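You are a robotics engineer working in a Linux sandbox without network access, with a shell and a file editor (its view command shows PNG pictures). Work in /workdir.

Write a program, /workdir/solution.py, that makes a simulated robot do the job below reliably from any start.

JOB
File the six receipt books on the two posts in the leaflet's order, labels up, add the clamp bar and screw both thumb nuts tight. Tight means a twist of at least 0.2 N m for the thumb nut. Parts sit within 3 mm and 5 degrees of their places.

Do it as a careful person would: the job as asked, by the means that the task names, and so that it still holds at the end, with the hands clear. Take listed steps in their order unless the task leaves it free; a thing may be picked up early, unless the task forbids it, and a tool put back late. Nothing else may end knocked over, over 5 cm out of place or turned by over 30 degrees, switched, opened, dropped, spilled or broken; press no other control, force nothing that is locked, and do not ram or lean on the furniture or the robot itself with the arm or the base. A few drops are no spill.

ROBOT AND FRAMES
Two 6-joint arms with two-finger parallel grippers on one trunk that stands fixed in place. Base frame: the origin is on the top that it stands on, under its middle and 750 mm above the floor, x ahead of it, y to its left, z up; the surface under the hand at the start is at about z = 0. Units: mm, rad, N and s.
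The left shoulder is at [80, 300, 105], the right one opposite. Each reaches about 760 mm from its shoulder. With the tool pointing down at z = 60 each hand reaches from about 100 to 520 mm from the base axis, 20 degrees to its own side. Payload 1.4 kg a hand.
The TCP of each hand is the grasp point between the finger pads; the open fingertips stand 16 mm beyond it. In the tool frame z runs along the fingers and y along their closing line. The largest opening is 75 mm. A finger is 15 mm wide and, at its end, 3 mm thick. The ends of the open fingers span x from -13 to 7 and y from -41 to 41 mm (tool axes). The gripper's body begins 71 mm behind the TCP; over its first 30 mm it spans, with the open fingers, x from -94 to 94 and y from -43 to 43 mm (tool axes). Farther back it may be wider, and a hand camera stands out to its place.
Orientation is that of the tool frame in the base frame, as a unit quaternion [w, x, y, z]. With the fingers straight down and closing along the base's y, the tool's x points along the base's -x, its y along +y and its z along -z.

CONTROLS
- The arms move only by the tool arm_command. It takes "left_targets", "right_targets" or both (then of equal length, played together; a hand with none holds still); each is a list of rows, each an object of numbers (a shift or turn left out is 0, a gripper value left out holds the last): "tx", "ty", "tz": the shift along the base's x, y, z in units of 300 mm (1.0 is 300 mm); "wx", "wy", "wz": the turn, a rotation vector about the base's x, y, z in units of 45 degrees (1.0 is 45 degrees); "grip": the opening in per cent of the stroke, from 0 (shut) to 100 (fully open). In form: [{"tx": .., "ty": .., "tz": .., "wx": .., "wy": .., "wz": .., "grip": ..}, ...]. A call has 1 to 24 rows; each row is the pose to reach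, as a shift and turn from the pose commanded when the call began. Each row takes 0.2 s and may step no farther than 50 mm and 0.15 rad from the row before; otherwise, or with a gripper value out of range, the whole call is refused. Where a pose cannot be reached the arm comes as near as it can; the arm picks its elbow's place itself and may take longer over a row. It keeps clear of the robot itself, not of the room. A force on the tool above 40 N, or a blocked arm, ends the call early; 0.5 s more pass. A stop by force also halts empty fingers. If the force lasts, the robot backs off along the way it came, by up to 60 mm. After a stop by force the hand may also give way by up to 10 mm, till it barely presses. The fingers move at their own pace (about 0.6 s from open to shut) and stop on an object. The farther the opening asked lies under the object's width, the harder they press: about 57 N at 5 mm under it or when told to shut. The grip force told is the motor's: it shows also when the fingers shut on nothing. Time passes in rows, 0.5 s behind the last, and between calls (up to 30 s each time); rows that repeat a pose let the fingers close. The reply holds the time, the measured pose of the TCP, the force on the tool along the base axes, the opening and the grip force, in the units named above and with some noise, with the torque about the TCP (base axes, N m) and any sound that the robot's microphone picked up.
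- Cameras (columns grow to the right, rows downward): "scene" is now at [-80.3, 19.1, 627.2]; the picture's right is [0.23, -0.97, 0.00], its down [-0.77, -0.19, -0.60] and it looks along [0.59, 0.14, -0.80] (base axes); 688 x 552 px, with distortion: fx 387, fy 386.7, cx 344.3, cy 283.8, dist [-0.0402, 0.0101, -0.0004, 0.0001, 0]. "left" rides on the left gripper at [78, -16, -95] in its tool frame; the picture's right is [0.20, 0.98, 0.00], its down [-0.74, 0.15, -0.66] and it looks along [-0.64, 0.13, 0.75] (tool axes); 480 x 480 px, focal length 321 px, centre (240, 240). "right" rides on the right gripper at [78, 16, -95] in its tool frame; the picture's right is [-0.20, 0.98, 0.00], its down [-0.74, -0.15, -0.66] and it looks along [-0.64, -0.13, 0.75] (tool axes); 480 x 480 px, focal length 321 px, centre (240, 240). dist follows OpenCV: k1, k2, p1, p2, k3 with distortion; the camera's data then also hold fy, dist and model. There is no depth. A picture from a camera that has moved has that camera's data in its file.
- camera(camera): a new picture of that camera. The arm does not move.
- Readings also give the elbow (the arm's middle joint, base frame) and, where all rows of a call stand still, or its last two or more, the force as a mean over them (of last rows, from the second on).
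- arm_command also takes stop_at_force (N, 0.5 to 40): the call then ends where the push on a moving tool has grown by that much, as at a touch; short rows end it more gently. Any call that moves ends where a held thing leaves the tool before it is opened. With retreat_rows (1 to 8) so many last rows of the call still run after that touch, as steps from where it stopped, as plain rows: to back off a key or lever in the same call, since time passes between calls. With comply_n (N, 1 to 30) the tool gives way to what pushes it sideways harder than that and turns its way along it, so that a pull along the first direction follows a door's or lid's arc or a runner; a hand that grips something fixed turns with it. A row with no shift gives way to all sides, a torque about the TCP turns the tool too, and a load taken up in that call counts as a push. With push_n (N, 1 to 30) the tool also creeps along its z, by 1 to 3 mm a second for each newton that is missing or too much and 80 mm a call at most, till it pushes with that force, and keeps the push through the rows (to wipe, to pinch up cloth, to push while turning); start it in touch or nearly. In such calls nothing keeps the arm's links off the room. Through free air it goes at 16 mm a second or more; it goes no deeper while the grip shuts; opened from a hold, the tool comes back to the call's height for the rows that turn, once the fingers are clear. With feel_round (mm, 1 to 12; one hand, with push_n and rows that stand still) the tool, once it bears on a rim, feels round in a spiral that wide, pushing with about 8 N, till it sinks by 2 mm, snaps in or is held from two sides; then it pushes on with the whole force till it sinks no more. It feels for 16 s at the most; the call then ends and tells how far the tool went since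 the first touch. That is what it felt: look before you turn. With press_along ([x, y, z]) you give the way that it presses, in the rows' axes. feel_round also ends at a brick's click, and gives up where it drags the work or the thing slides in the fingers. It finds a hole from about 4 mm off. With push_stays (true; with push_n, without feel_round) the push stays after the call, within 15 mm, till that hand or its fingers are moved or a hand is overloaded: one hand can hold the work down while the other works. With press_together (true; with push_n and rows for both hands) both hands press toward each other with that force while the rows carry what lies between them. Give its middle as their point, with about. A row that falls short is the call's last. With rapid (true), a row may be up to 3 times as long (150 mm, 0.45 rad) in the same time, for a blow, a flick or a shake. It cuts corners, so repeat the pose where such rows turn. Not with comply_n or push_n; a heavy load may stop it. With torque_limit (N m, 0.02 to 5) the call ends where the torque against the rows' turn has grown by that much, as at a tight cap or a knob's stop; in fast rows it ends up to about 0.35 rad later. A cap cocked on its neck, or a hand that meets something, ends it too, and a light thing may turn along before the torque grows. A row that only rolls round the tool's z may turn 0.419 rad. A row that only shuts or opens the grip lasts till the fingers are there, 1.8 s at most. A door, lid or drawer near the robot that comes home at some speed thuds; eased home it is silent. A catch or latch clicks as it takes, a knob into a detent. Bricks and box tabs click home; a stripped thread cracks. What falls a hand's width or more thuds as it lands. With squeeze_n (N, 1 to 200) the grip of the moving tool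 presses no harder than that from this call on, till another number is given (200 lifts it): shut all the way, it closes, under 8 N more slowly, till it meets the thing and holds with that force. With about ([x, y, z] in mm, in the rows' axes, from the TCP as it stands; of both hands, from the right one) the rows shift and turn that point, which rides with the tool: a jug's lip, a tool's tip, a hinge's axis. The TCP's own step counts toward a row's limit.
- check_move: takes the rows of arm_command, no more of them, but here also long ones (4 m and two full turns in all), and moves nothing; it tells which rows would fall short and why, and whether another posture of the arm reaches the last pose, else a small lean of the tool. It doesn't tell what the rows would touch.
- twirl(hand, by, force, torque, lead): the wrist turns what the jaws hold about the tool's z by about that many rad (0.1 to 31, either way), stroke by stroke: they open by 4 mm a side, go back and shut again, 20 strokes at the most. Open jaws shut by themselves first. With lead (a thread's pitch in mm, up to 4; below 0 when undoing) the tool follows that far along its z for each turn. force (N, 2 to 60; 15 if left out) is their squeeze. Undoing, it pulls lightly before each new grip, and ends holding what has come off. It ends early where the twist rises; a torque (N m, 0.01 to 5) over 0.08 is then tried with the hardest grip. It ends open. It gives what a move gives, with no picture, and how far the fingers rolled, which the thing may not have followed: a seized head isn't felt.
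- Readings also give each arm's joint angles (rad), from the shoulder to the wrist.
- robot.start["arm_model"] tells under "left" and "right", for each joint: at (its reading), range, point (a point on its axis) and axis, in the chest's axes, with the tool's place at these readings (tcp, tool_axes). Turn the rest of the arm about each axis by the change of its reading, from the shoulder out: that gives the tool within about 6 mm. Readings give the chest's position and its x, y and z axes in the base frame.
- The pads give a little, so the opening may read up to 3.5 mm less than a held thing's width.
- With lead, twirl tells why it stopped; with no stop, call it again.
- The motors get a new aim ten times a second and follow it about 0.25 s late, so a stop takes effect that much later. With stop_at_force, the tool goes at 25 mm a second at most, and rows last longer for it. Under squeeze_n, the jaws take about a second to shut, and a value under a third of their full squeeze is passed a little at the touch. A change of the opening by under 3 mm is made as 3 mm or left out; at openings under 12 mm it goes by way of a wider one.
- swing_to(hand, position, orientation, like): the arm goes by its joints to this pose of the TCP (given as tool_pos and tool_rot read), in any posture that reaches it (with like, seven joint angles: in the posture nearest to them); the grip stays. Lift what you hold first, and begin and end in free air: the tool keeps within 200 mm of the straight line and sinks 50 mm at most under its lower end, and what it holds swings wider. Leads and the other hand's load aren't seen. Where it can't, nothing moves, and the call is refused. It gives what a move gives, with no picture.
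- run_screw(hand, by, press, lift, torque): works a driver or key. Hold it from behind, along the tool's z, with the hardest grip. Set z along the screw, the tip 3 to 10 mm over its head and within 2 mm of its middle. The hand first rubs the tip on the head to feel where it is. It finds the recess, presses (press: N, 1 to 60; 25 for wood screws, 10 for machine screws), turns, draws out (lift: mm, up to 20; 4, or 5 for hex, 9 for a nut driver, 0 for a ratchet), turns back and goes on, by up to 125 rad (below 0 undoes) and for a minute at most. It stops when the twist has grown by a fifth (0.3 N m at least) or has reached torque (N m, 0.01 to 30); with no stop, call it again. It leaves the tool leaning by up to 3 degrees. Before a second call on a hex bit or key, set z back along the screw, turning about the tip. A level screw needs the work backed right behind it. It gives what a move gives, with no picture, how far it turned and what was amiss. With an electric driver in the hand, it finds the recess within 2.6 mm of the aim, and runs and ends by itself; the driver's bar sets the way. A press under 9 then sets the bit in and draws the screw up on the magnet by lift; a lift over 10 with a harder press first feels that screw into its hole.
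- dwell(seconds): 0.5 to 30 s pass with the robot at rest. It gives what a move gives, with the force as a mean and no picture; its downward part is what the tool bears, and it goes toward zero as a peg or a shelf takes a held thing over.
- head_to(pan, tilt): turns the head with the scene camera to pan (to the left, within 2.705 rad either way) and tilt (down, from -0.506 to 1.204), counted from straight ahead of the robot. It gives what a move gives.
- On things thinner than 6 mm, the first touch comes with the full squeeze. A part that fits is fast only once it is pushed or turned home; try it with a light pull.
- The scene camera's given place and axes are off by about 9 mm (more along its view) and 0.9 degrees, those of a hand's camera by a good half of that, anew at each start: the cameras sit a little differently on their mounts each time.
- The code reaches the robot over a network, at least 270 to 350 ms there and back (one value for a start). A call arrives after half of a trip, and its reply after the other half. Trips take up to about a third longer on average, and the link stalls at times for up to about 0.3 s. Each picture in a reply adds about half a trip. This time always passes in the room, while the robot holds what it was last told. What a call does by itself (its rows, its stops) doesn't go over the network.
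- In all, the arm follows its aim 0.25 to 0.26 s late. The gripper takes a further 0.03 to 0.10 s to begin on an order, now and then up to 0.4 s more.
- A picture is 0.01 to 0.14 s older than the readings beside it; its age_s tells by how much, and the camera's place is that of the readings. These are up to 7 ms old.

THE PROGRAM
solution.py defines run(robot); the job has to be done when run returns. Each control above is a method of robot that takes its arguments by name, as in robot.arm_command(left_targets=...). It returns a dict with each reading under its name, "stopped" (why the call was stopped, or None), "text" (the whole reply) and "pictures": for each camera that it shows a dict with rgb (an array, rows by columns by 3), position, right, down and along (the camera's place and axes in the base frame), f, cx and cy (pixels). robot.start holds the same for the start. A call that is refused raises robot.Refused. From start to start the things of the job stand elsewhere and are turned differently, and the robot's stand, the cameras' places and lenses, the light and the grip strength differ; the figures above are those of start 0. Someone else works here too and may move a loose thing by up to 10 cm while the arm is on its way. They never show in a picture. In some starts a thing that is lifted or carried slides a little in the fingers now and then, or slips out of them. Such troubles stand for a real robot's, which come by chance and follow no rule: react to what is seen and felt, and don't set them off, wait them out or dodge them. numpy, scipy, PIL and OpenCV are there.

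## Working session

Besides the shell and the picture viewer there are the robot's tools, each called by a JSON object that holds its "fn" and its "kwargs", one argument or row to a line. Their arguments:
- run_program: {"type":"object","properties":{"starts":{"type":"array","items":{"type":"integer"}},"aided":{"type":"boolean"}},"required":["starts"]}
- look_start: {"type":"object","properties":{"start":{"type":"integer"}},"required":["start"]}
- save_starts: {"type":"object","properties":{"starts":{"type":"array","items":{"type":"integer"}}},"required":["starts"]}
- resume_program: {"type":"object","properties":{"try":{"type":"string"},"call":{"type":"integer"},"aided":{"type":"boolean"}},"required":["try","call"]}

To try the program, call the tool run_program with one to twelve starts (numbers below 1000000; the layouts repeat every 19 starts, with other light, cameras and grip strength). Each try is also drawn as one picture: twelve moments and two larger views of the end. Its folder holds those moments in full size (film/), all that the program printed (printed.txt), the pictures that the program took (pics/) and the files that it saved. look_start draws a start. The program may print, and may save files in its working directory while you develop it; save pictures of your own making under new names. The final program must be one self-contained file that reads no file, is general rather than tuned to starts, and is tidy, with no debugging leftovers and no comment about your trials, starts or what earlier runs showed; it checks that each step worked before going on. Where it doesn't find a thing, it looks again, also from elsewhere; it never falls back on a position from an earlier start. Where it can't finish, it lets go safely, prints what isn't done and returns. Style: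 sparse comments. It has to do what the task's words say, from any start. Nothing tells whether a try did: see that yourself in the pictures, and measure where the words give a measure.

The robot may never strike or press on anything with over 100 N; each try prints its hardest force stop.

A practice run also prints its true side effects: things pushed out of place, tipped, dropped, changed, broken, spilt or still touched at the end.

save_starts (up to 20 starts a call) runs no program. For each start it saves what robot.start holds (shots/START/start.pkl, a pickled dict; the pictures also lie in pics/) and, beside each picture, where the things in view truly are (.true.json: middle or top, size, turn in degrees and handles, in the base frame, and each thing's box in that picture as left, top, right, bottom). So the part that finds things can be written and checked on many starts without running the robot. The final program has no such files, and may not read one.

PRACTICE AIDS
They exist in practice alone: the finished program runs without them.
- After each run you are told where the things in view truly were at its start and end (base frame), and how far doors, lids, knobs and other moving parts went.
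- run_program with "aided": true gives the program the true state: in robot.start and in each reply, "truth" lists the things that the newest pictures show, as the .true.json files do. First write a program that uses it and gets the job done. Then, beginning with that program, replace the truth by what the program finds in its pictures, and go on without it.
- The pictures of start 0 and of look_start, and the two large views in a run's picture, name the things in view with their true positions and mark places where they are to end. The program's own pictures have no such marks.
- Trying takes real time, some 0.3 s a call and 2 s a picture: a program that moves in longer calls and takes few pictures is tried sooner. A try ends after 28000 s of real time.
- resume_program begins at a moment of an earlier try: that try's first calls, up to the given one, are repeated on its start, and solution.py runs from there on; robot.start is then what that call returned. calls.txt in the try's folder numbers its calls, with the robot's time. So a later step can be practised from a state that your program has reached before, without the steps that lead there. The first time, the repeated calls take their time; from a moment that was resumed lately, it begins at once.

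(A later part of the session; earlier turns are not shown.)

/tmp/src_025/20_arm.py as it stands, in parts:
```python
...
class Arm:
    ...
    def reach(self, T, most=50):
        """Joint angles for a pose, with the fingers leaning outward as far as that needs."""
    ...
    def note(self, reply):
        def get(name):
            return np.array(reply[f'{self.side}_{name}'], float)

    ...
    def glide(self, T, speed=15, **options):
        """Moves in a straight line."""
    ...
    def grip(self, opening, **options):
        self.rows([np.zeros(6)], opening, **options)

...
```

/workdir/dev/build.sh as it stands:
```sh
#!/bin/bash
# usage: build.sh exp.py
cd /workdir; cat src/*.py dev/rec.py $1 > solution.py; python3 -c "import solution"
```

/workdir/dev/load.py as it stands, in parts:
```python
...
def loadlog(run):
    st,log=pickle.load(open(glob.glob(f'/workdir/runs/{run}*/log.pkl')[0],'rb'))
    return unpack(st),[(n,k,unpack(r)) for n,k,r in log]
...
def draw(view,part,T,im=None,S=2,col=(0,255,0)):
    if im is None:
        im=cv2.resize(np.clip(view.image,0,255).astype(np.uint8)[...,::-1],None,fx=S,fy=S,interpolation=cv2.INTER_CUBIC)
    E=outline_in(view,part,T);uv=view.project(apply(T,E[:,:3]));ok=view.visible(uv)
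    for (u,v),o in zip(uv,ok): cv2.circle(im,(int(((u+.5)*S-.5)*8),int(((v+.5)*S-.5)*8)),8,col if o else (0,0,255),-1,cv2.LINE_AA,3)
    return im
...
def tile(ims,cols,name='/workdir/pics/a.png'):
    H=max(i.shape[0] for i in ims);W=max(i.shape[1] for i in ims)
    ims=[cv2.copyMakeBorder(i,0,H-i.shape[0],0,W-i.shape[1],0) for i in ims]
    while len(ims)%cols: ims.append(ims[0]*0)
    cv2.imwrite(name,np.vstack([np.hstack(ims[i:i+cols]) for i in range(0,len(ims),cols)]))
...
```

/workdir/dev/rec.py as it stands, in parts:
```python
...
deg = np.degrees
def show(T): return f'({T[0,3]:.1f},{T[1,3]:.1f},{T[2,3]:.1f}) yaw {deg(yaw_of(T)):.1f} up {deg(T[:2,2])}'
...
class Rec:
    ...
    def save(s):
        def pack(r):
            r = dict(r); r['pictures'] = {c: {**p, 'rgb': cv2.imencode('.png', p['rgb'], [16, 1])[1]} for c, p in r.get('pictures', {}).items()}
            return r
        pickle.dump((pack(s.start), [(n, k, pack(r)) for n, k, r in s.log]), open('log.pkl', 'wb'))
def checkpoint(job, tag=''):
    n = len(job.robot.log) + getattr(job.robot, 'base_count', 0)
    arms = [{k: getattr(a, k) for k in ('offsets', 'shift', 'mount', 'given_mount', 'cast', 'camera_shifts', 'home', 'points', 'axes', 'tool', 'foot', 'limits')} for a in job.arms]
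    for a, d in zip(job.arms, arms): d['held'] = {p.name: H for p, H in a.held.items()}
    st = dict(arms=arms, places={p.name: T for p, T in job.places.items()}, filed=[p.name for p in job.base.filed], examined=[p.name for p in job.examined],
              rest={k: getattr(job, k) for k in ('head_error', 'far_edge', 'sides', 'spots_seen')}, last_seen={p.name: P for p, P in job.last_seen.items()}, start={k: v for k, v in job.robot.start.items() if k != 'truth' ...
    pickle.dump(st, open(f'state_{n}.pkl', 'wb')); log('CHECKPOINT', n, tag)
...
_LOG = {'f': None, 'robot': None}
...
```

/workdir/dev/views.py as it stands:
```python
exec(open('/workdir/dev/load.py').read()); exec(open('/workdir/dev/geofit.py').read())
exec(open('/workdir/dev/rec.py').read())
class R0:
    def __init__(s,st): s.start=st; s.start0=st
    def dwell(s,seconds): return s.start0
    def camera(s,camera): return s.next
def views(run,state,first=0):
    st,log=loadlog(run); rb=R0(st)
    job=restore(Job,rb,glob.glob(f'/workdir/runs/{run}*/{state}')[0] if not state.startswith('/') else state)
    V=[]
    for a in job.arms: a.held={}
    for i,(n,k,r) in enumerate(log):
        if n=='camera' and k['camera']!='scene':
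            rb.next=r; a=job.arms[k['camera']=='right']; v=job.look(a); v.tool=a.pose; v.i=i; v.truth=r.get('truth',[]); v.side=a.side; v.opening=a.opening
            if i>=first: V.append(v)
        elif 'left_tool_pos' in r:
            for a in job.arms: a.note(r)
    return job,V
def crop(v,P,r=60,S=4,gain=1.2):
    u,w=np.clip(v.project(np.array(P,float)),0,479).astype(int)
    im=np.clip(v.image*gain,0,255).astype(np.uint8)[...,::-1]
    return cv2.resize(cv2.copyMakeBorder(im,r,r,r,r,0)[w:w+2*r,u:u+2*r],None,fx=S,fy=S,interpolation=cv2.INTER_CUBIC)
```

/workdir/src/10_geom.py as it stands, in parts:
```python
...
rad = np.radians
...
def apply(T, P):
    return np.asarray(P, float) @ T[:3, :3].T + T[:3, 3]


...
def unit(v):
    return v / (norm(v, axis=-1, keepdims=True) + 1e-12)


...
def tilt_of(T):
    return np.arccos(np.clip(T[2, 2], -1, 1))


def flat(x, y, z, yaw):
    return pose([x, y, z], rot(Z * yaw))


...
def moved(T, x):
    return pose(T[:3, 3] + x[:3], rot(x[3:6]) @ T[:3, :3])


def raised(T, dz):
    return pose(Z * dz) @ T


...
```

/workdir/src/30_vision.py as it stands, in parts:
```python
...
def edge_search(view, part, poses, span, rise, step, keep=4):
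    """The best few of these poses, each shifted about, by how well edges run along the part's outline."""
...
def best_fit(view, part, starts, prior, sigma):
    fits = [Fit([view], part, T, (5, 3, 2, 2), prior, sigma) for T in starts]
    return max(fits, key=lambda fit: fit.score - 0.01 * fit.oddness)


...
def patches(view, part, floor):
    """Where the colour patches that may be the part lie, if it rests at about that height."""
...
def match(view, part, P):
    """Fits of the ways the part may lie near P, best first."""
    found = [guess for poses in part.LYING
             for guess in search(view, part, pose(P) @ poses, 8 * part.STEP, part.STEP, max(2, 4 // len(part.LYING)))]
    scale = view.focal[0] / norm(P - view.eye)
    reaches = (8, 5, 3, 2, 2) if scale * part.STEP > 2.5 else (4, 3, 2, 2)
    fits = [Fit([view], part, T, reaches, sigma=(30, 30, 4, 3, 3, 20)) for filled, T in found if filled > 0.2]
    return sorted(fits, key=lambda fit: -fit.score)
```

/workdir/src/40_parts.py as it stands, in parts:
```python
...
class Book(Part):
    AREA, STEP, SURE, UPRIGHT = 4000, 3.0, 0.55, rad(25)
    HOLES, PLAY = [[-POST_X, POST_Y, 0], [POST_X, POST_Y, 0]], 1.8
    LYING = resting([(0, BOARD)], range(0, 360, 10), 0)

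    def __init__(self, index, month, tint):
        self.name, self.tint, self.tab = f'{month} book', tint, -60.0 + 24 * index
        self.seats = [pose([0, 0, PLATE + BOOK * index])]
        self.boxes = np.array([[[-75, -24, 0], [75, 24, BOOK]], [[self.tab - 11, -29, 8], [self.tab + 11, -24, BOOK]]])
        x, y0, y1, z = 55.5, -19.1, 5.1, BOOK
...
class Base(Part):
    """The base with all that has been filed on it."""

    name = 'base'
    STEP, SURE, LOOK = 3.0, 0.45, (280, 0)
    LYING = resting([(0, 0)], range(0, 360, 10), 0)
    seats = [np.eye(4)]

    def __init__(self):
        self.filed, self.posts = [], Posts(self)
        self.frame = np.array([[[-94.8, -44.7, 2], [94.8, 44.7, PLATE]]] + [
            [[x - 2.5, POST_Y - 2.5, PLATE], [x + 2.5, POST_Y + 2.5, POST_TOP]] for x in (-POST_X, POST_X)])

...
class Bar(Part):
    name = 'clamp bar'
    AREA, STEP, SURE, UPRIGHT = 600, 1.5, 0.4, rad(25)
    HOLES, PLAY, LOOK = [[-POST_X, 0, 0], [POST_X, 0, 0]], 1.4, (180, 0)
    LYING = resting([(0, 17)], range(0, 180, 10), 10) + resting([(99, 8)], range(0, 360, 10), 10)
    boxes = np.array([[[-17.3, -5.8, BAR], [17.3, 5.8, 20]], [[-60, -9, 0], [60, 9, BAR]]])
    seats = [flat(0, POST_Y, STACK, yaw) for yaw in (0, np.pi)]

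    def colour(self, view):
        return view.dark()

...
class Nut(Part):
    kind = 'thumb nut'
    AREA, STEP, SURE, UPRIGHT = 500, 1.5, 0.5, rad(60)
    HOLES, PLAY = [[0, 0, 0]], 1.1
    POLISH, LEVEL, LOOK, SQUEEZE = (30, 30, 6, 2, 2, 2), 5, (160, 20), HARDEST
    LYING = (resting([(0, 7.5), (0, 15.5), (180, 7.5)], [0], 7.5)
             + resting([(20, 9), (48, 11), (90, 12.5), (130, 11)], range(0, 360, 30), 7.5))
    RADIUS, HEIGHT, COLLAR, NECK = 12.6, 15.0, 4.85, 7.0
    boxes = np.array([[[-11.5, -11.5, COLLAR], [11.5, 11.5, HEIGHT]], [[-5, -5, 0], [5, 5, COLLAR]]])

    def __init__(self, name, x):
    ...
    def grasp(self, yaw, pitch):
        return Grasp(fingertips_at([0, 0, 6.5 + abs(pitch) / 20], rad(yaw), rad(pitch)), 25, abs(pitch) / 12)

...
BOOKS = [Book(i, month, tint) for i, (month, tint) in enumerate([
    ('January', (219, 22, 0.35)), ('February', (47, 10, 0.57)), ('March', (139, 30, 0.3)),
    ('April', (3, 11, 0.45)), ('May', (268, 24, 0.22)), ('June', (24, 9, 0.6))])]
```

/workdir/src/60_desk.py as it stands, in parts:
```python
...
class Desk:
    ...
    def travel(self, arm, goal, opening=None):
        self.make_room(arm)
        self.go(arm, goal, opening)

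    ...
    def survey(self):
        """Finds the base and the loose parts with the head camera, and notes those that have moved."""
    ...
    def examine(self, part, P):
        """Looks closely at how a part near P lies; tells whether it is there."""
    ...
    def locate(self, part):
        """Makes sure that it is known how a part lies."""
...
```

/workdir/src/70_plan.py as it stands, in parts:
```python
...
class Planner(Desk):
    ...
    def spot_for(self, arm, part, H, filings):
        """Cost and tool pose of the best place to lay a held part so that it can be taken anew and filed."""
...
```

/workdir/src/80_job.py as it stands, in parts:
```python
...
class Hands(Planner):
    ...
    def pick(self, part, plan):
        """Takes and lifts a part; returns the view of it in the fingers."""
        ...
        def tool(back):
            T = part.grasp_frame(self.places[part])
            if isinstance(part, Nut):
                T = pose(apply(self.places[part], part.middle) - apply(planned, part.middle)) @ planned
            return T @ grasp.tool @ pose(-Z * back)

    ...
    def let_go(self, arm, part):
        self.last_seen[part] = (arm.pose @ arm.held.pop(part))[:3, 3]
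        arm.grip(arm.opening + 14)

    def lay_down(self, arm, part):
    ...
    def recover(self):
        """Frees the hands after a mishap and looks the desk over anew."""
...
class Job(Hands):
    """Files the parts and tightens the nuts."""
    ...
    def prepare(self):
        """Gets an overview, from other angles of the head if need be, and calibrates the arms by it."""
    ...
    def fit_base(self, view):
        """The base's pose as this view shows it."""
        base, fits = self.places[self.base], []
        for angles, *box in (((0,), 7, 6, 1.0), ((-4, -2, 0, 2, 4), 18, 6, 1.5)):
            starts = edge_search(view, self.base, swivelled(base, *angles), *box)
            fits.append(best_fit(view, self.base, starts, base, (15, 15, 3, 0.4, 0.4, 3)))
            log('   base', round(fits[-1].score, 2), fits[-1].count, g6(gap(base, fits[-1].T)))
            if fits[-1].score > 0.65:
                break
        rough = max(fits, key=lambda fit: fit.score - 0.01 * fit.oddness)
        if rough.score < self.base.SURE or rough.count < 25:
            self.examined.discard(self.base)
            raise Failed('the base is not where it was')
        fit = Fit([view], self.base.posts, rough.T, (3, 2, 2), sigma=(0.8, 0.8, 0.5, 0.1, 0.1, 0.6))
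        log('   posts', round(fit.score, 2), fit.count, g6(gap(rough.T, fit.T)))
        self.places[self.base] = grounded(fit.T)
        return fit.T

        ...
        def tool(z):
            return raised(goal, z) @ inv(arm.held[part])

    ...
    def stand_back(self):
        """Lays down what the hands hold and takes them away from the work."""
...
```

```bash
cd /workdir && cat > /tmp/v33.py <<'EOF'
exec(open('/workdir/dev/views.py').read())
_log=log
def log(*a): print(*a)
for run,call in (('025_start193',372),('025_start199',396),('025_start199',431),('025_start199',456),('025_start205',584)):
    states=sorted(int(f.split('_')[-1][:-4]) for f in glob.glob(f'/workdir/runs/{run}/state_*.pkl'))
    s=max(x for x in states if x<call)
    job,V=views(run,f'state_{s}.pkl',call-12)
    st,L=loadlog(run)
    i=max(i for i in range(call) if L[i][0]=='camera' and L[i][1]['camera']=='scene')
    rep=L[i][2]; print('=====',run,call,[(t['centre'],t['yaw']) for t in rep['truth'] if 'base' in t['name']],len(job.base.filed),'before',show(job.places[job.base]))
    job.park=lambda arm:None; job.robot.next=rep
    t=time.time(); job.survey(); print('survey',round(time.time()-t,1),show(job.places[job.base]),job.base in job.examined,[(p.name,show(T)) for p,T in job.places.items() if p is not job.base])
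    V=[v for v in V if i<v.i<call][-2:]
    job.views_of=lambda *a:V; job.examined.discard(job.base)
    t=time.time(); print(job.examine(job.base,apply(job.places[job.base],job.base.middle)),round(time.time()-t,1))
for run,call in (('025_start193',353),):
    states=sorted(int(f.split('_')[-1][:-4]) for f in glob.glob(f'/workdir/runs/{run}/state_*.pkl'))
    job,V=views(run,f'state_{max(x for x in states if x<call)}.pkl',call-12)
    for v in V:
        if v.i+1 in (345,353): job.fit_base(v)
EOF
python3 /tmp/v33.py; grep -n -m12 "January\|base\|posts\|peck\|sunk" runs/025_start206/debug.txt | tail -8 | cut -c1-150;  grep -n "base base" runs/025_start206/debug.txt | head
```

```text
===== 025_start193 372 [([363.0, 140.0, 51.0], 160.0)] 7 before (359.1,141.8,0.0) yaw 159.8 up [0. 0.]
survey 0.0 (359.1,141.8,0.0) yaw 159.8 up [0. 0.] True [('first thumb nut', '(473.4,-280.9,7.3) yaw -121.1 up [-35.96  21.73]'), ('second thumb nut', '(456.1,-121.9,7.2) yaw -98.5 up [-41.25   6.27]')]
   examine base [359.05 141.77   9.  ] 
        0.87 (363.6,139.6,-0.2) yaw 159.7 up [0.07 0.57] 
        0.87 (363.6,139.6,-0.2) yaw 159.7 up [0.07 0.57] 
        0.53 (345.4,146.2,-0.3) yaw 159.7 up [-0.33  0.72] 
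        0.52 (345.4,146.3,-0.3) yaw 159.7 up [-0.37  0.73]
True 1.2
===== 025_start199 396 [([265.0, 175.0, 51.0], 115.0)] 7 before (319.6,109.4,0.0) yaw -2.6 up [0. 0.]
survey 0.4 (265.3,174.0,1.0) yaw 114.4 up [-0.15 -0.31] False [('first thumb nut', '(473.1,-99.1,7.3) yaw -96.3 up [-41.82   4.84]'), ('second thumb nut', '(447.4,-277.3,7.2) yaw -114.8 up [-38.01  17.51]')]
   examine base [265.23 173.94  10.05] 
        0.76 (266.8,176.0,0.3) yaw 114.5 up [-0.15 -0.07] 
        0.76 (266.9,175.3,-0.7) yaw 114.5 up [0.18 0.23] 
        0.75 (266.9,175.4,-0.6) yaw 114.5 up [0.17 0.21] 
        0.75 (266.9,175.4,-0.6) yaw 114.5 up [0.15 0.18]
True 1.2
===== 025_start199 431 [([254.0, 166.0, 51.0], 107.0)] 7 before (319.6,109.4,0.0) yaw -2.6 up [0. 0.]
survey 0.7 (246.2,199.7,0.3) yaw -73.1 up [-4.49 -2.21] False [('first thumb nut', '(341.6,122.9,6.0) yaw -68.8 up [-38.64 -14.9 ]'), ('second thumb nut', '(447.4,-277.3,7.2) yaw -114.8 up [-38.01  17.51]')]
   examine base [245.55 199.36   9.31] 
        0.81 (255.4,167.2,0.3) yaw 106.6 up [ 0.24 -0.22] 
        0.81 (255.4,167.2,0.3) yaw 106.6 up [ 0.24 -0.22] 
        0.46 (256.0,167.1,-0.0) yaw -73.2 up [-2.81 -1.05] 
        0.34 (249.2,196.9,1.7) yaw 104.7 up [-0.9   0.23]
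True 1.1
===== 025_start199 456 [([273.0, 134.0, 51.0], 119.0)] 7 before (319.6,109.4,0.0) yaw -2.6 up [0. 0.]
survey 0.4 (272.8,133.3,1.4) yaw 118.7 up [-0.67 -0.84] False [('first thumb nut', '(473.1,-99.1,7.3) yaw -96.3 up [-41.82   4.84]'), ('second thumb nut', '(447.4,-277.3,7.2) yaw -114.8 up [-38.01  17.51]')]
   examine base [272.67 133.17  10.41] 
        0.84 (274.4,134.0,-0.1) yaw 118.7 up [-0.25  0.04] 
        0.84 (274.4,134.0,-0.1) yaw 118.7 up [-0.25  0.04] 
        0.83 (274.4,134.0,-0.1) yaw 118.7 up [-0.25  0.04] 
        0.83 (274.4,134.0,-0.1) yaw 118.7 up [-0.25  0.03]
True 1.2
===== 025_start205 584 [([338.0, 164.0, 51.0], -24.0)] 8 before (397.8,194.9,0.0) yaw -161.7 up [0. 0.]
survey 1.0 (397.8,194.9,0.0) yaw -161.7 up [0. 0.] True [('second thumb nut', '(375.1,233.3,2.1) yaw -43.1 up [-13.76 -13.64]')]
   examine base [397.84 194.94   9.  ] 
        0.45 (307.9,179.8,-0.8) yaw -23.5 up [-0.38  0.21] 
        0.45 (308.4,179.6,-1.2) yaw -23.5 up [-0.55  0.34] 
        0.14 (393.4,189.4,-7.6) yaw -161.1 up [-0.39 -0.81] 
        0.13 (395.3,189.1,-10.9) yaw -162.0 up [ 1.61 -0.33]
True 0.9
   base 0.73 396 [ 4.6  0.6  0.1  0.1 -0.7 -0.9]
   posts 0.82 22 [-0.  -1.  -0.   0.  -0.   0.4]
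   base 0.67 391 [-0.9 -0.   0.1  0.4 -0.2  0.1]
   posts 0.05 12 [-0.3  0.2  0.  -0.  -0.  -0. ]
18:  46   96.8    refit January book 0.02 222 [-0.  -1.2  0.1  0.1 -0.  -1. ]
19:  46   96.8 FAILED January book it is not where it was
20:  55  114.6    examine January book [ 354.29 -292.05   15.88] 
25:  55  114.6 January book (356.1,-293.0,8.2) yaw -87.6 up [-0.67  0.24] right 1.5 [ 0.  0. 19.] [ 0.  0. -1.] direct
26:  57  118.4    refit January book 0.99 221 [-0.7  0.7  0.9  0.5  0.7 -0.1]
27:  59  120.3    refit January book 0.97 222 [-0.3 -0.6 -0.6 -0.1 -0.1 -0.1]
33:  69  141.8    base base 0.62 152 [-6.6  6.1  7.7 -0.4  0.2  0. ] [0.31 0.19 0.37]
34:  69  141.8    base base 0.62 199 [-1.9  0.9  0.5  0.   0.5  0.2] [0.28 0.16 0.39]
33:  69  141.8    base base 0.62 152 [-6.6  6.1  7.7 -0.4  0.2  0. ] [0.31 0.19 0.37]
34:  69  141.8    base base 0.62 199 [-1.9  0.9  0.5  0.   0.5  0.2] [0.28 0.16 0.39]
```

```bash
cd /workdir && sed -i "s/STEP, SURE, LOOK = 3.0, 0.45, (280, 0)/STEP, SURE, LOOK = 3.0, 0.55, (280, 0)/" src/40_parts.py && cat > /tmp/v34.py <<'EOF'
exec(open('/workdir/dev/views.py').read())
def log(*a): print(*a)
def state(run,call):
    states=sorted(int(f.split('_')[-1][:-4]) for f in glob.glob(f'/workdir/runs/{run}/state_*.pkl'))
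    return views(run,f'state_{max(x for x in states if x<call)}.pkl',call-12)
job,V=state('025_start206',69); v=[v for v in V if v.i+1==69][0]
b=BOOKS[0]; t=[t for t in v.truth if 'janu' in t['name']][0]
fit=best_fit(v,b,edge_search(v,b,[flat(*t['centre'][:2],t['centre'][2]-6,rad(t['yaw']))],8,8,1.5),None,(8,8,8,6,6,6)); v.solids={b:fit.T}
T=job.fit_base(v); ims=[draw(v,job.base,T,S=2)]
job,V=state('025_start205',584); V=[v for v in V if v.i<584][-2:]
for v in V:
    print([ (P.round(),[(round(f.score,2),show(f.T)) for f in match(v,job.base,P*[1,1,0])[:2]]) for P in patches(v,job.base,72)[:4]])
    ims.append(draw(v,job.base,flat(338,164,0,rad(-24)),S=2))
tile(ims,2)
EOF
python3 /tmp/v34.py
```

```text
   base 0.62 199 [-1.8  0.8  0.4 -0.   0.5  0.2]
   base 0.63 199 [-1.8  0.9  0.4  0.   0.5  0.2]
   posts 0.62 160 [ 0. -0.  0.  0. -0.  0.]
[(array([284., 183.,  72.]), [])]
[(array([296., 185.,  72.]), [(np.float32(0.51), '(307.1,179.5,0.2) yaw -23.5 up [0.23 0.16]')])]
```

View /workdir/pics/a.png

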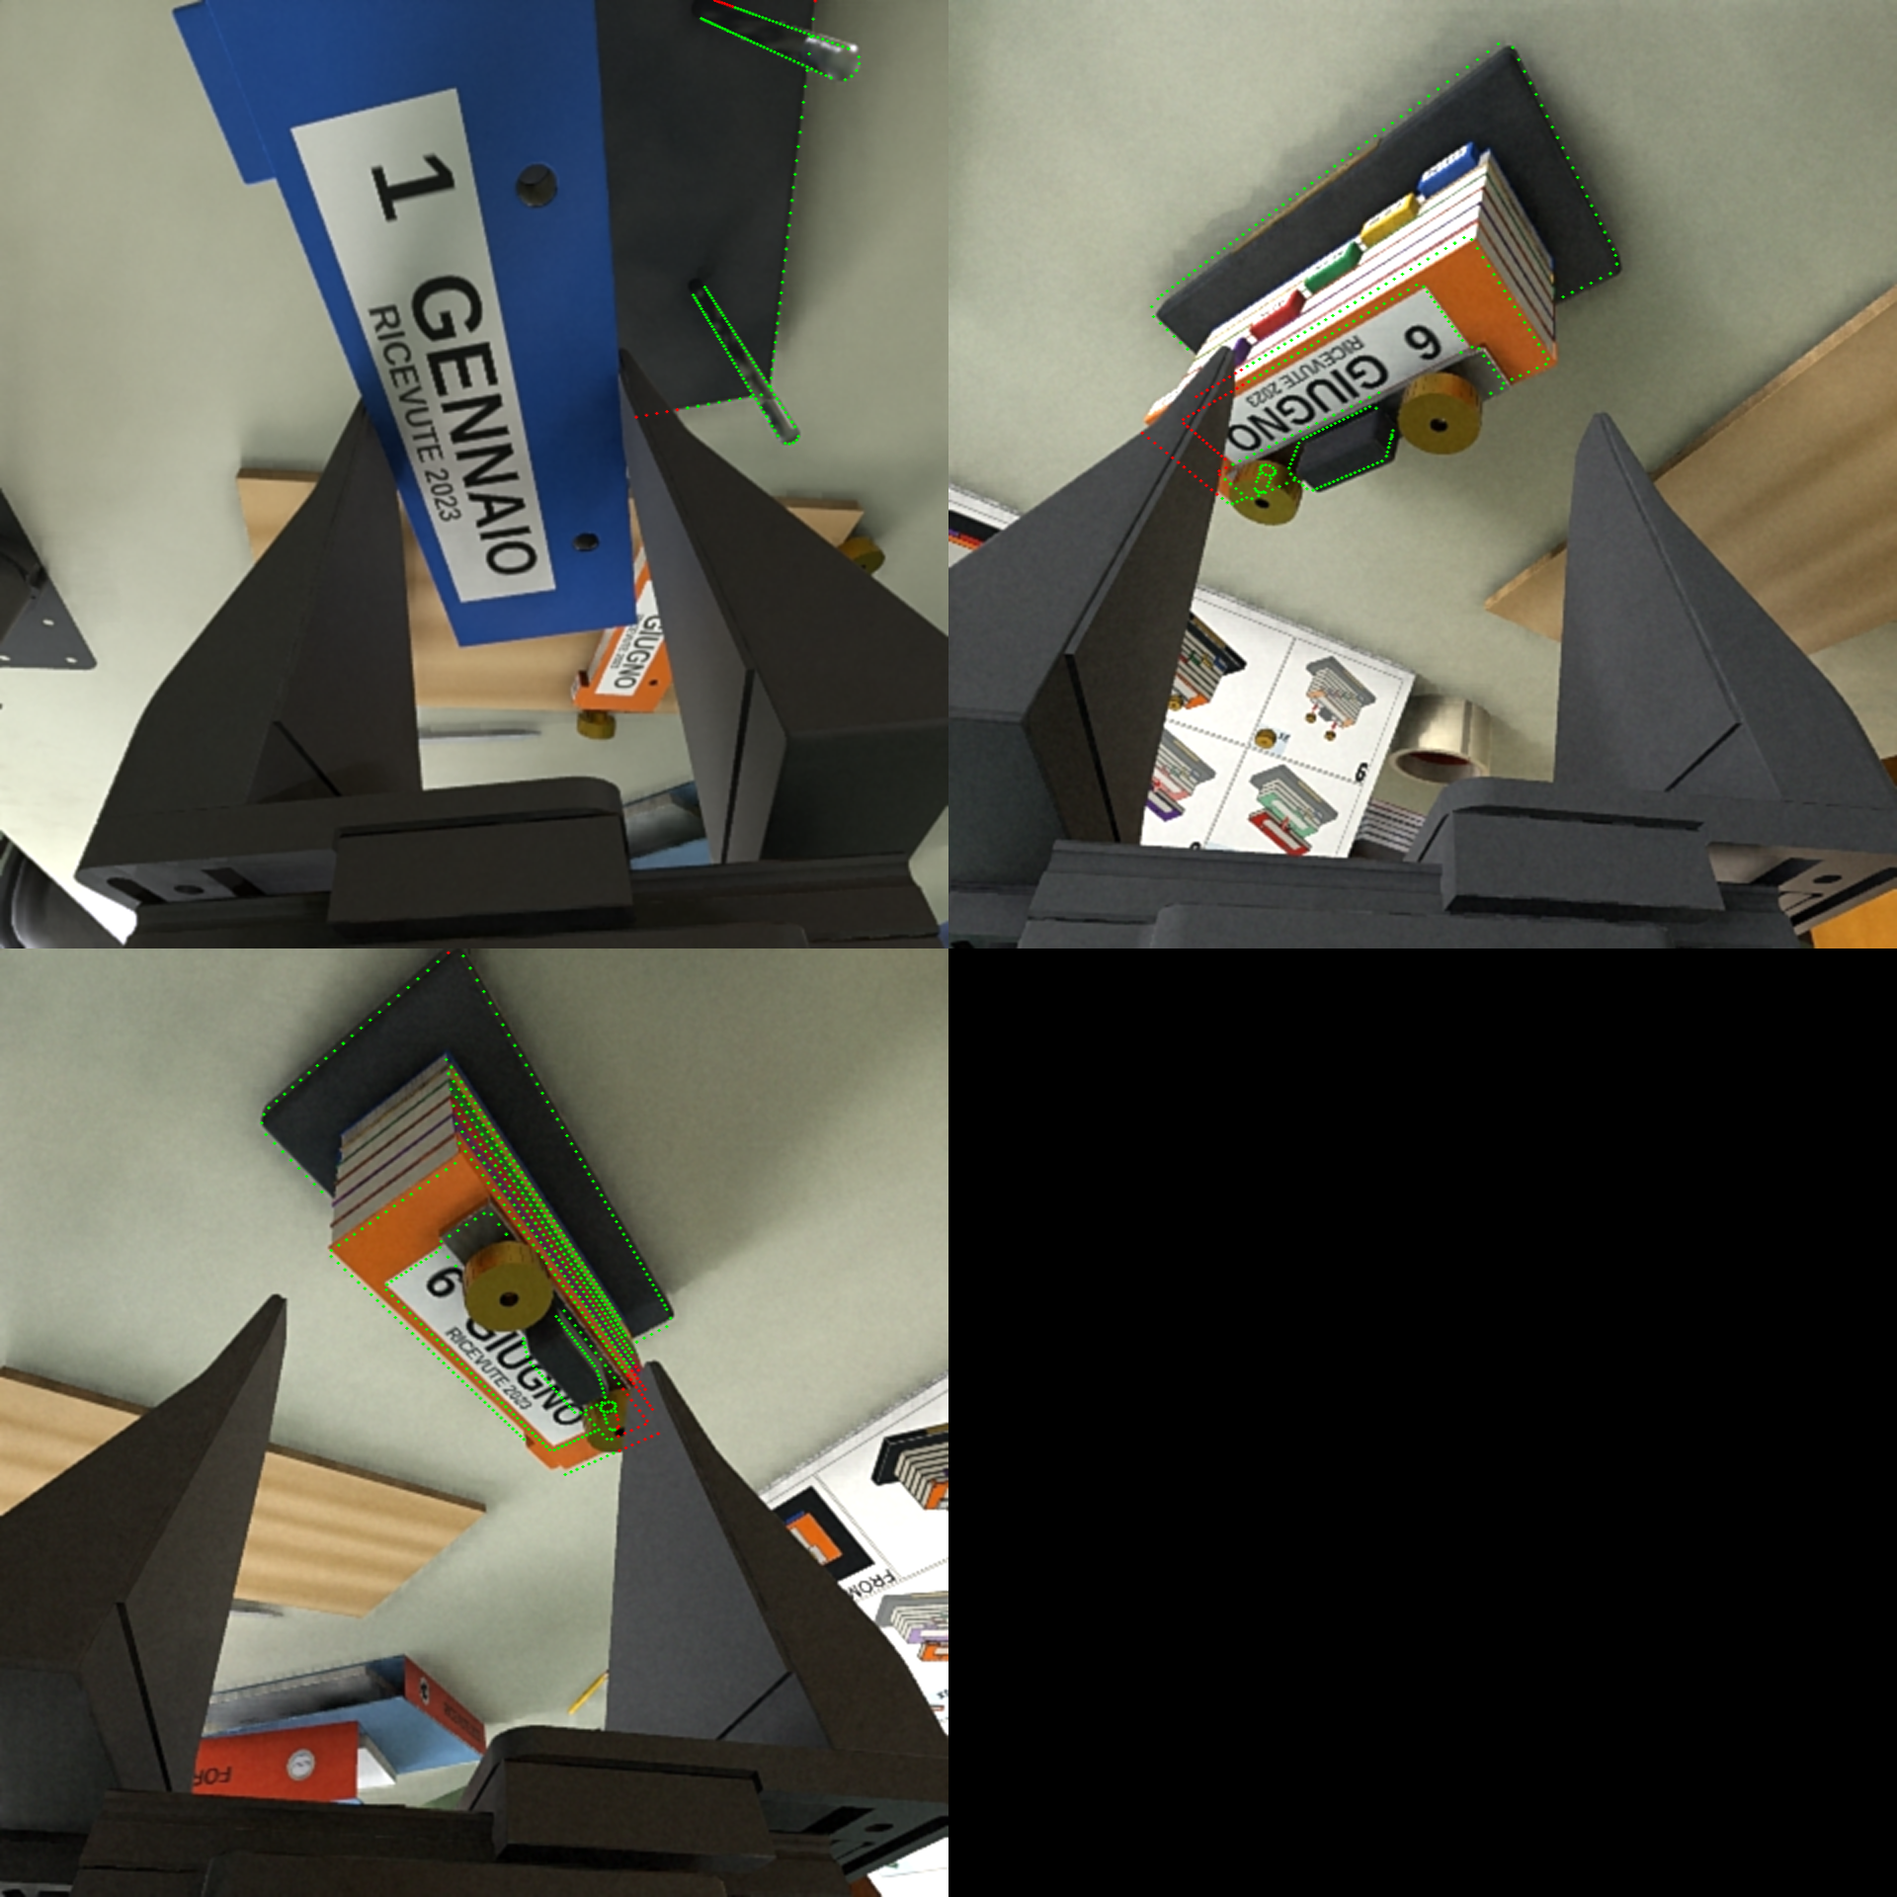

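```bash
cd /workdir && cat > dev/ed.py <<'EOF'
def sub(p, *pairs):
    s=open(p).read()
    for a,b in pairs:
        assert s.count(a)==1,(p,a,s.count(a))
        s=s.replace(a,b)
    open(p,'w').write(s)
def between(p,a,b,new):
    s=open(p).read(); i=s.index(a); j=s.index(b,i); open(p,'w').write(s[:i]+new+s[j:])
EOF
python3 - <<'EOF'
exec(open('dev/ed.py').read())
sub('src/40_parts.py',
("AREA, STEP, SURE, UPRIGHT = 4000, 3.0, 0.55, rad(25)","AREA, STEP, SPAN, SURE, UPRIGHT = 4000, 3.0, 24, 0.55, rad(25)"),
("STEP, SURE, LOOK = 3.0, 0.55, (280, 0)","STEP, SPAN, SURE, LOOK = 3.0, 57, 0.55, (280, 0)"),
("AREA, STEP, SURE, UPRIGHT = 600, 1.5, 0.4, rad(25)","AREA, STEP, SPAN, SURE, UPRIGHT = 600, 1.5, 12, 0.4, rad(25)"),
("AREA, STEP, SURE, UPRIGHT = 500, 1.5, 0.5, rad(60)","AREA, STEP, SPAN, SURE, UPRIGHT = 500, 1.5, 12, 0.5, rad(60)"))
sub('src/30_vision.py',("8 * part.STEP, part.STEP","part.SPAN, part.STEP"))
sub('src/80_job.py',("rough.score < self.base.SURE","rough.score < 0.8 * self.base.SURE"))
EOF
python3 /tmp/v33.py | grep -A3 "=== 025_start205"; python3 /tmp/plan_test.py 0 1 2 3 4 5 6 7 8 > /tmp/p1.txt & python3 /tmp/plan_test.py 9 10 11 12 13 14 15 16 17 18 > /tmp/p2.txt; wait; cat /tmp/p1.txt /tmp/p2.txt | grep -E "layout|turning|FAILED|RELAY" | cut -c1-130
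```

```text
===== 025_start205 584 [([338.0, 164.0, 51.0], -24.0)] 8 before (397.8,194.9,0.0) yaw -161.7 up [0. 0.]
survey 1.6 (336.6,164.2,1.1) yaw -23.9 up [ 0.06 -0.19] False [('second thumb nut', '(468.2,191.1,6.3) yaw -89.6 up [-42.11  -0.4 ]')]
   examine base [336.62 164.22  10.14] 
        0.83 (338.0,166.5,-0.8) yaw -23.6 up [-0.06  0.01] 
layout 0 survey 2.7 missing ['March book'] (270.5,108.5,-0.7) yaw -8.3 up [0.12 0.08]
   turning 1.6 left 165 [ 0.  0. -1.] 0.4
   turning 2.8 left 165 [ 0.  0. -1.] 0.4
layout 1 survey 2.1 missing ['March book'] (377.6,79.6,-13.2) yaw -32.2 up [1.98 0.38]
   June book          (394.7,-222.7,4.4) yaw -88.2 up [ 1.84 -1.59] right 1.8 RELAY 0.8 s
   clamp bar          (304.8,163.0,7.0) yaw 59.3 up [-0.05 -0.35] left 3.8 RELAY 0.4 s
   second thumb nut   (486.0,-298.8,5.8) yaw -100.6 up [-41.31   8.12] right 2.3 RELAY 0.9 s
   turning 4.2 left 150 [ 0.  0. -1.] 0.4
   turning 6.9 left 90 [ 0.42  0.   -0.91] 0.4
layout 2 survey 1.9 missing ['clamp bar'] (355.7,137.9,9.3) yaw 164.2 up [-1.32  0.16]
   January book       (337.2,-171.2,20.5) yaw -94.4 up [-2.4   3.89] right 1.2 RELAY 1.3 s
   April book         (250.2,-164.0,21.4) yaw -96.7 up [-2.37  3.46] right 3.4 RELAY 1.1 s
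   June book          (426.2,-275.4,17.0) yaw -93.7 up [-0.23  4.02] right 1.2 RELAY 0.6 s
   second thumb nut   (503.2,-239.9,7.8) yaw -95.3 up [-41.27   4.27] right 1.4 RELAY 0.9 s
   turning 5.3 left 105 [ 0.42  0.   -0.91] 0.3
   turning 2.6 left 165 [ 0.  0. -1.] 0.4
layout 3 survey 3.2 missing [] (362.0,151.6,-7.2) yaw 160.7 up [ 0.84 -0.48]
   January book       (309.2,-165.6,5.6) yaw -84.6 up [ 0.28 -2.45] right 1.2 RELAY 1.3 s
   April book         (225.9,-169.2,5.4) yaw -87.4 up [ 0.89 -2.85] right 3.4 RELAY 1.1 s
   June book          (392.2,-162.6,3.8) yaw -88.6 up [ 0.72 -2.25] right 1.2 RELAY 1.2 s
   second thumb nut   (473.4,-260.0,5.5) yaw -117.0 up [-37.19  18.98] right 1.4 RELAY 0.8 s
   turning 5.7 left 105 [ 0.26  0.   -0.97] 0.3
   turning 3.3 left 150 [ 0.  0. -1.] 0.4
layout 4 survey 2.7 missing [] (338.1,-29.8,-7.6) yaw -112.4 up [ 0.56 -0.34]
   turning 5.3 right 105 [ 0.42  0.   -0.91] 0.4
   turning 4.1 right 150 [ 0.26  0.   -0.97] 0.4
layout 5 survey 2.1 missing [] (349.9,-65.2,-9.7) yaw -106.5 up [ 1.04 -0.24]
   turning 5.2 right 120 [ 0.42  0.   -0.91] 0.4
   turning 2.9 right 165 [ 0.  0. -1.] 0.4
layout 6 survey 2.8 missing [] (453.8,-24.4,0.9) yaw 18.4 up [ 0.14 -0.86]
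   second thumb nut   (506.6,-275.2,6.5) yaw 99.4 up [42.15  6.67] right 9.2 RELAY 0.7 s
   turning 6.2 left 120 [ 0.57  0.   -0.82] 0.5
   turning 8.6 left 105 [ 0.57  0.   -0.82] 0.4
layout 7 survey 3.5 missing [] (432.8,-19.5,5.9) yaw 176.1 up [-0.02  0.67]
   clamp bar          (501.3,136.2,10.0) yaw 73.1 up [ 53.67 -15.59] left 6.7 RELAY 0.5 s
   turning 7.8 right 105 [ 0.57  0.   -0.82] 0.4
   turning 6.1 left 105 [ 0.57  0.   -0.82] 0.4
layout 8 survey 2.0 missing [] (442.7,11.3,-0.4) yaw -177.2 up [0.42 0.39]
   June book          (508.7,-179.4,8.0) yaw 82.0 up [-0.42  0.25] right 5.8 RELAY 0.7 s
   turning 8.4 left 105 [ 0.57  0.   -0.82] 0.4
   turning 5.5 left 120 [ 0.57  0.   -0.82] 0.5
layout 9 survey 2.7 missing [] (336.4,109.9,4.0) yaw -3.1 up [-1.26  0.08]
   turning 1.8 left 165 [ 0.  0. -1.] 0.5
   turning 4.4 left 120 [ 0.42  0.   -0.91] 0.4
layout 10 survey 2.8 missing [] (298.2,-18.9,6.8) yaw -160.1 up [ 0.38 -1.49]
   June book          (466.8,-358.9,12.9) yaw -28.8 up [ 6.38 -1.78] right 9.9 RELAY 1.8 s
   turning 4.6 left 135 [ 0.57  0.   -0.82] 0.4
   turning 2.4 right 165 [ 0.  0. -1.] 0.3
layout 11 survey 2.8 missing ['May book'] (391.3,175.5,5.0) yaw -90.5 up [-0.43  0.13]
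   turning 3.3 left 150 [ 0.26  0.   -0.97] 0.2
   turning 3.8 left 135 [ 0.26  0.   -0.97] 0.3
layout 12 survey 1.8 missing ['clamp bar'] (397.2,106.9,-20.1) yaw 5.3 up [ 1.02 -0.22]
   second thumb nut   (497.9,-305.6,5.0) yaw -116.0 up [-37.18  19.41] right 2.3 RELAY 0.7 s
   turning 2.8 left 165 [ 0.  0. -1.] 0.4
   turning 4.9 left 120 [ 0.42  0.   -0.91] 0.3
layout 13 survey 2.6 missing [] (407.8,-74.3,-14.7) yaw -79.0 up [ 1.07 -0.34]
   February book      (471.8,216.0,5.7) yaw -168.6 up [ 1.82 -1.04] left 4.1 RELAY 0.4 s
   turning 5.7 right 120 [ 0.57  0.   -0.82] 0.5
   turning 5.0 right 120 [ 0.42  0.   -0.91] 0.3
layout 14 survey 3.0 missing ['March book'] (387.6,119.1,-6.3) yaw -12.9 up [-1.2   1.47]
   January book       (422.1,-78.3,15.8) yaw -179.5 up [1.04 8.25] right 3.6 RELAY 1.2 s
   June book          (452.2,-284.8,4.3) yaw -12.8 up [-0.47  5.78] right 1.8 RELAY 0.5 s
   turning 3.1 left 165 [ 0.  0. -1.] 0.3
   turning 5.9 left 105 [ 0.42  0.   -0.91] 0.2
layout 15 survey 2.1 missing ['clamp bar', 'second thumb nut'] (409.2,187.1,-6.0) yaw -161.7 up [0.11 0.61]
   January book       (301.6,-136.1,7.5) yaw -89.6 up [ 0.24 -1.01] right 1.8 RELAY 1.2 s
   March book         (232.8,331.0,8.2) yaw 0.4 up [-3.14  0.93] left 3.7 RELAY 0.6 s
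   April book         (217.6,-132.9,6.9) yaw -92.1 up [-1.11 -1.76] right 4.2 RELAY 0.9 s
   first thumb nut    (521.5,-226.7,2.5) yaw 62.2 up [14.55 -7.86] right 3.6 RELAY 0.5 s
   turning 5.2 left 120 [ 0.42  0.   -0.91] 0.2
   turning 2.8 left 165 [ 0.  0. -1.] 0.2
layout 16 survey 2.2 missing [] (357.1,-103.6,-1.4) yaw -74.3 up [0.19 0.94]
   turning 3.7 right 135 [ 0.42  0.   -0.91] 0.4
   turning 3.5 right 135 [ 0.26  0.   -0.97] 0.3
layout 17 survey 2.0 missing ['clamp bar'] (372.7,181.5,-5.6) yaw -162.3 up [0.14 0.53]
   January book       (349.5,-116.9,7.9) yaw -87.2 up [-0.8  -0.83] right 1.3 RELAY 1.1 s
   April book         (266.3,-117.3,5.5) yaw -90.1 up [-1.15 -1.28] right 3.6 RELAY 0.9 s
   June book          (438.6,-176.1,7.1) yaw 102.7 up [-1.85 -0.77] right 1.3 RELAY 0.7 s
   second thumb nut   (535.1,-76.7,6.5) yaw -96.6 up [-41.98   4.98] right 2.1 RELAY 0.9 s
   turning 4.3 left 135 [ 0.26  0.   -0.97] 0.2
   turning 2.1 left 165 [ 0.  0. -1.] 0.3
layout 18 survey 5.2 missing ['February book', 'March book'] (413.2,194.1,-6.2) yaw 160.3 up [ 0.14 -0.22]
   January book       (314.5,-109.9,6.8) yaw -90.3 up [-0.69 -0.79] right 1.4 RELAY 1.1 s
   April book         (230.5,-106.0,6.0) yaw -93.2 up [-0.79 -1.11] right 3.9 RELAY 0.8 s
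   June book          (450.2,-110.4,5.9) yaw 41.6 up [-0.02  1.04] right 2.7 RELAY 0.5 s
   clamp bar          (215.4,498.7,10.2) yaw -135.5 up [-39.53  40.54] left 3.9 RELAY 0.3 s
   first thumb nut    (463.0,372.1,6.3) yaw 80.2 up [42.24 -7.02] left 5.3 RELAY 0.5 s
   turning 6.7 left 90 [ 0.42  0.   -0.91] 0.2
   turning 4.1 left 135 [ 0.  0. -1.] 0.2
```

```bash
cd /workdir && cat > /tmp/exp.py <<'EOF'
def truth_of(job, part):
    for n, k, r in job.robot.log[::-1]:
        ts = [t for t in r.get('truth', []) if (part.kind if isinstance(part, Nut) else part.name.split()[0].lower()) in t['name']]
        if ts and n == 'camera':
            P = job.places[part][:3, 3] if part in job.places else np.zeros(3)
            t = min(ts, key=lambda t: norm(np.array(t['centre']) - P))
            return t['centre'], t['yaw'], t['tilt']
def ready(job, part, first=False):
    for attempt in range(4):
        try:
            if attempt or not first: job.recover()
            for _ in range(5):
                job.locate(part)
                log('TRUTH', part.name, truth_of(job, part), 'seen', round(deg(tilt_of(job.places[part]))), show(job.places[part]))
                plan, at_once = job.plan(part)
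                log(part.name, plan.arm.side, round(plan.cost, 1), plan.grasp.tool[:3, 3], plan.grasp.tool[:3, 2], 'direct' if at_once else 'RELAY')
                job.pick(part, plan)
                if at_once: return plan.arm
                job.lay_down(plan.arm, part)
        except Failed as f:
            log('FAILED', part.name, f)
    return None
def run(robot):
    robot = Rec(robot)
    try:
        job = Job(robot); job.prepare(); checkpoint(job)
        for part, drops in ((job.nuts[0], ((35, 0), (55, 75))), (job.nuts[1], ((70, 60),)), (job.bar, ((90, 0),)), (BOOKS[1], ((100, 12),))):
            arm = ready(job, part, True)
            for height, lean in drops:
                if arm is None: break
                try:
                    T = job.spot_for(arm, part, arm.held[part], [])[1] if lean or part is job.bar else arm.pose
                    out = unit(np.r_[T[:2, 3] - arm.foot, 0])
                    T = moved(T, np.r_[0, 0, height + 12 - T[2, 3], np.cross(out, Z) * rad(lean)])
                    job.travel(arm, arm.reach(raised(T, 20))); arm.glide(T)
                except Exception as f: log('no move', f)
                log('DROP', part.name, show(arm.pose @ arm.held[part]))
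                arm.grip(arm.opening + 14); arm.note(robot.dwell(seconds=2))
                job.let_go(arm, part)
                arm = ready(job, part)
                log('RESULT', part.name, height, lean, arm is not None); checkpoint(job)
            if arm is not None:
                with suppress(Failed): job.lay_down(arm, part)
            if now() > 900: break
        job.stand_back(); log('END')
    except Exception:
        log(traceback.format_exc()); print(traceback.format_exc()[-300:])
    finally:
        robot.save()
def now(): return _LOG['robot'].now
EOF
dev/build.sh /tmp/exp.py
```

```text
(no output)
```

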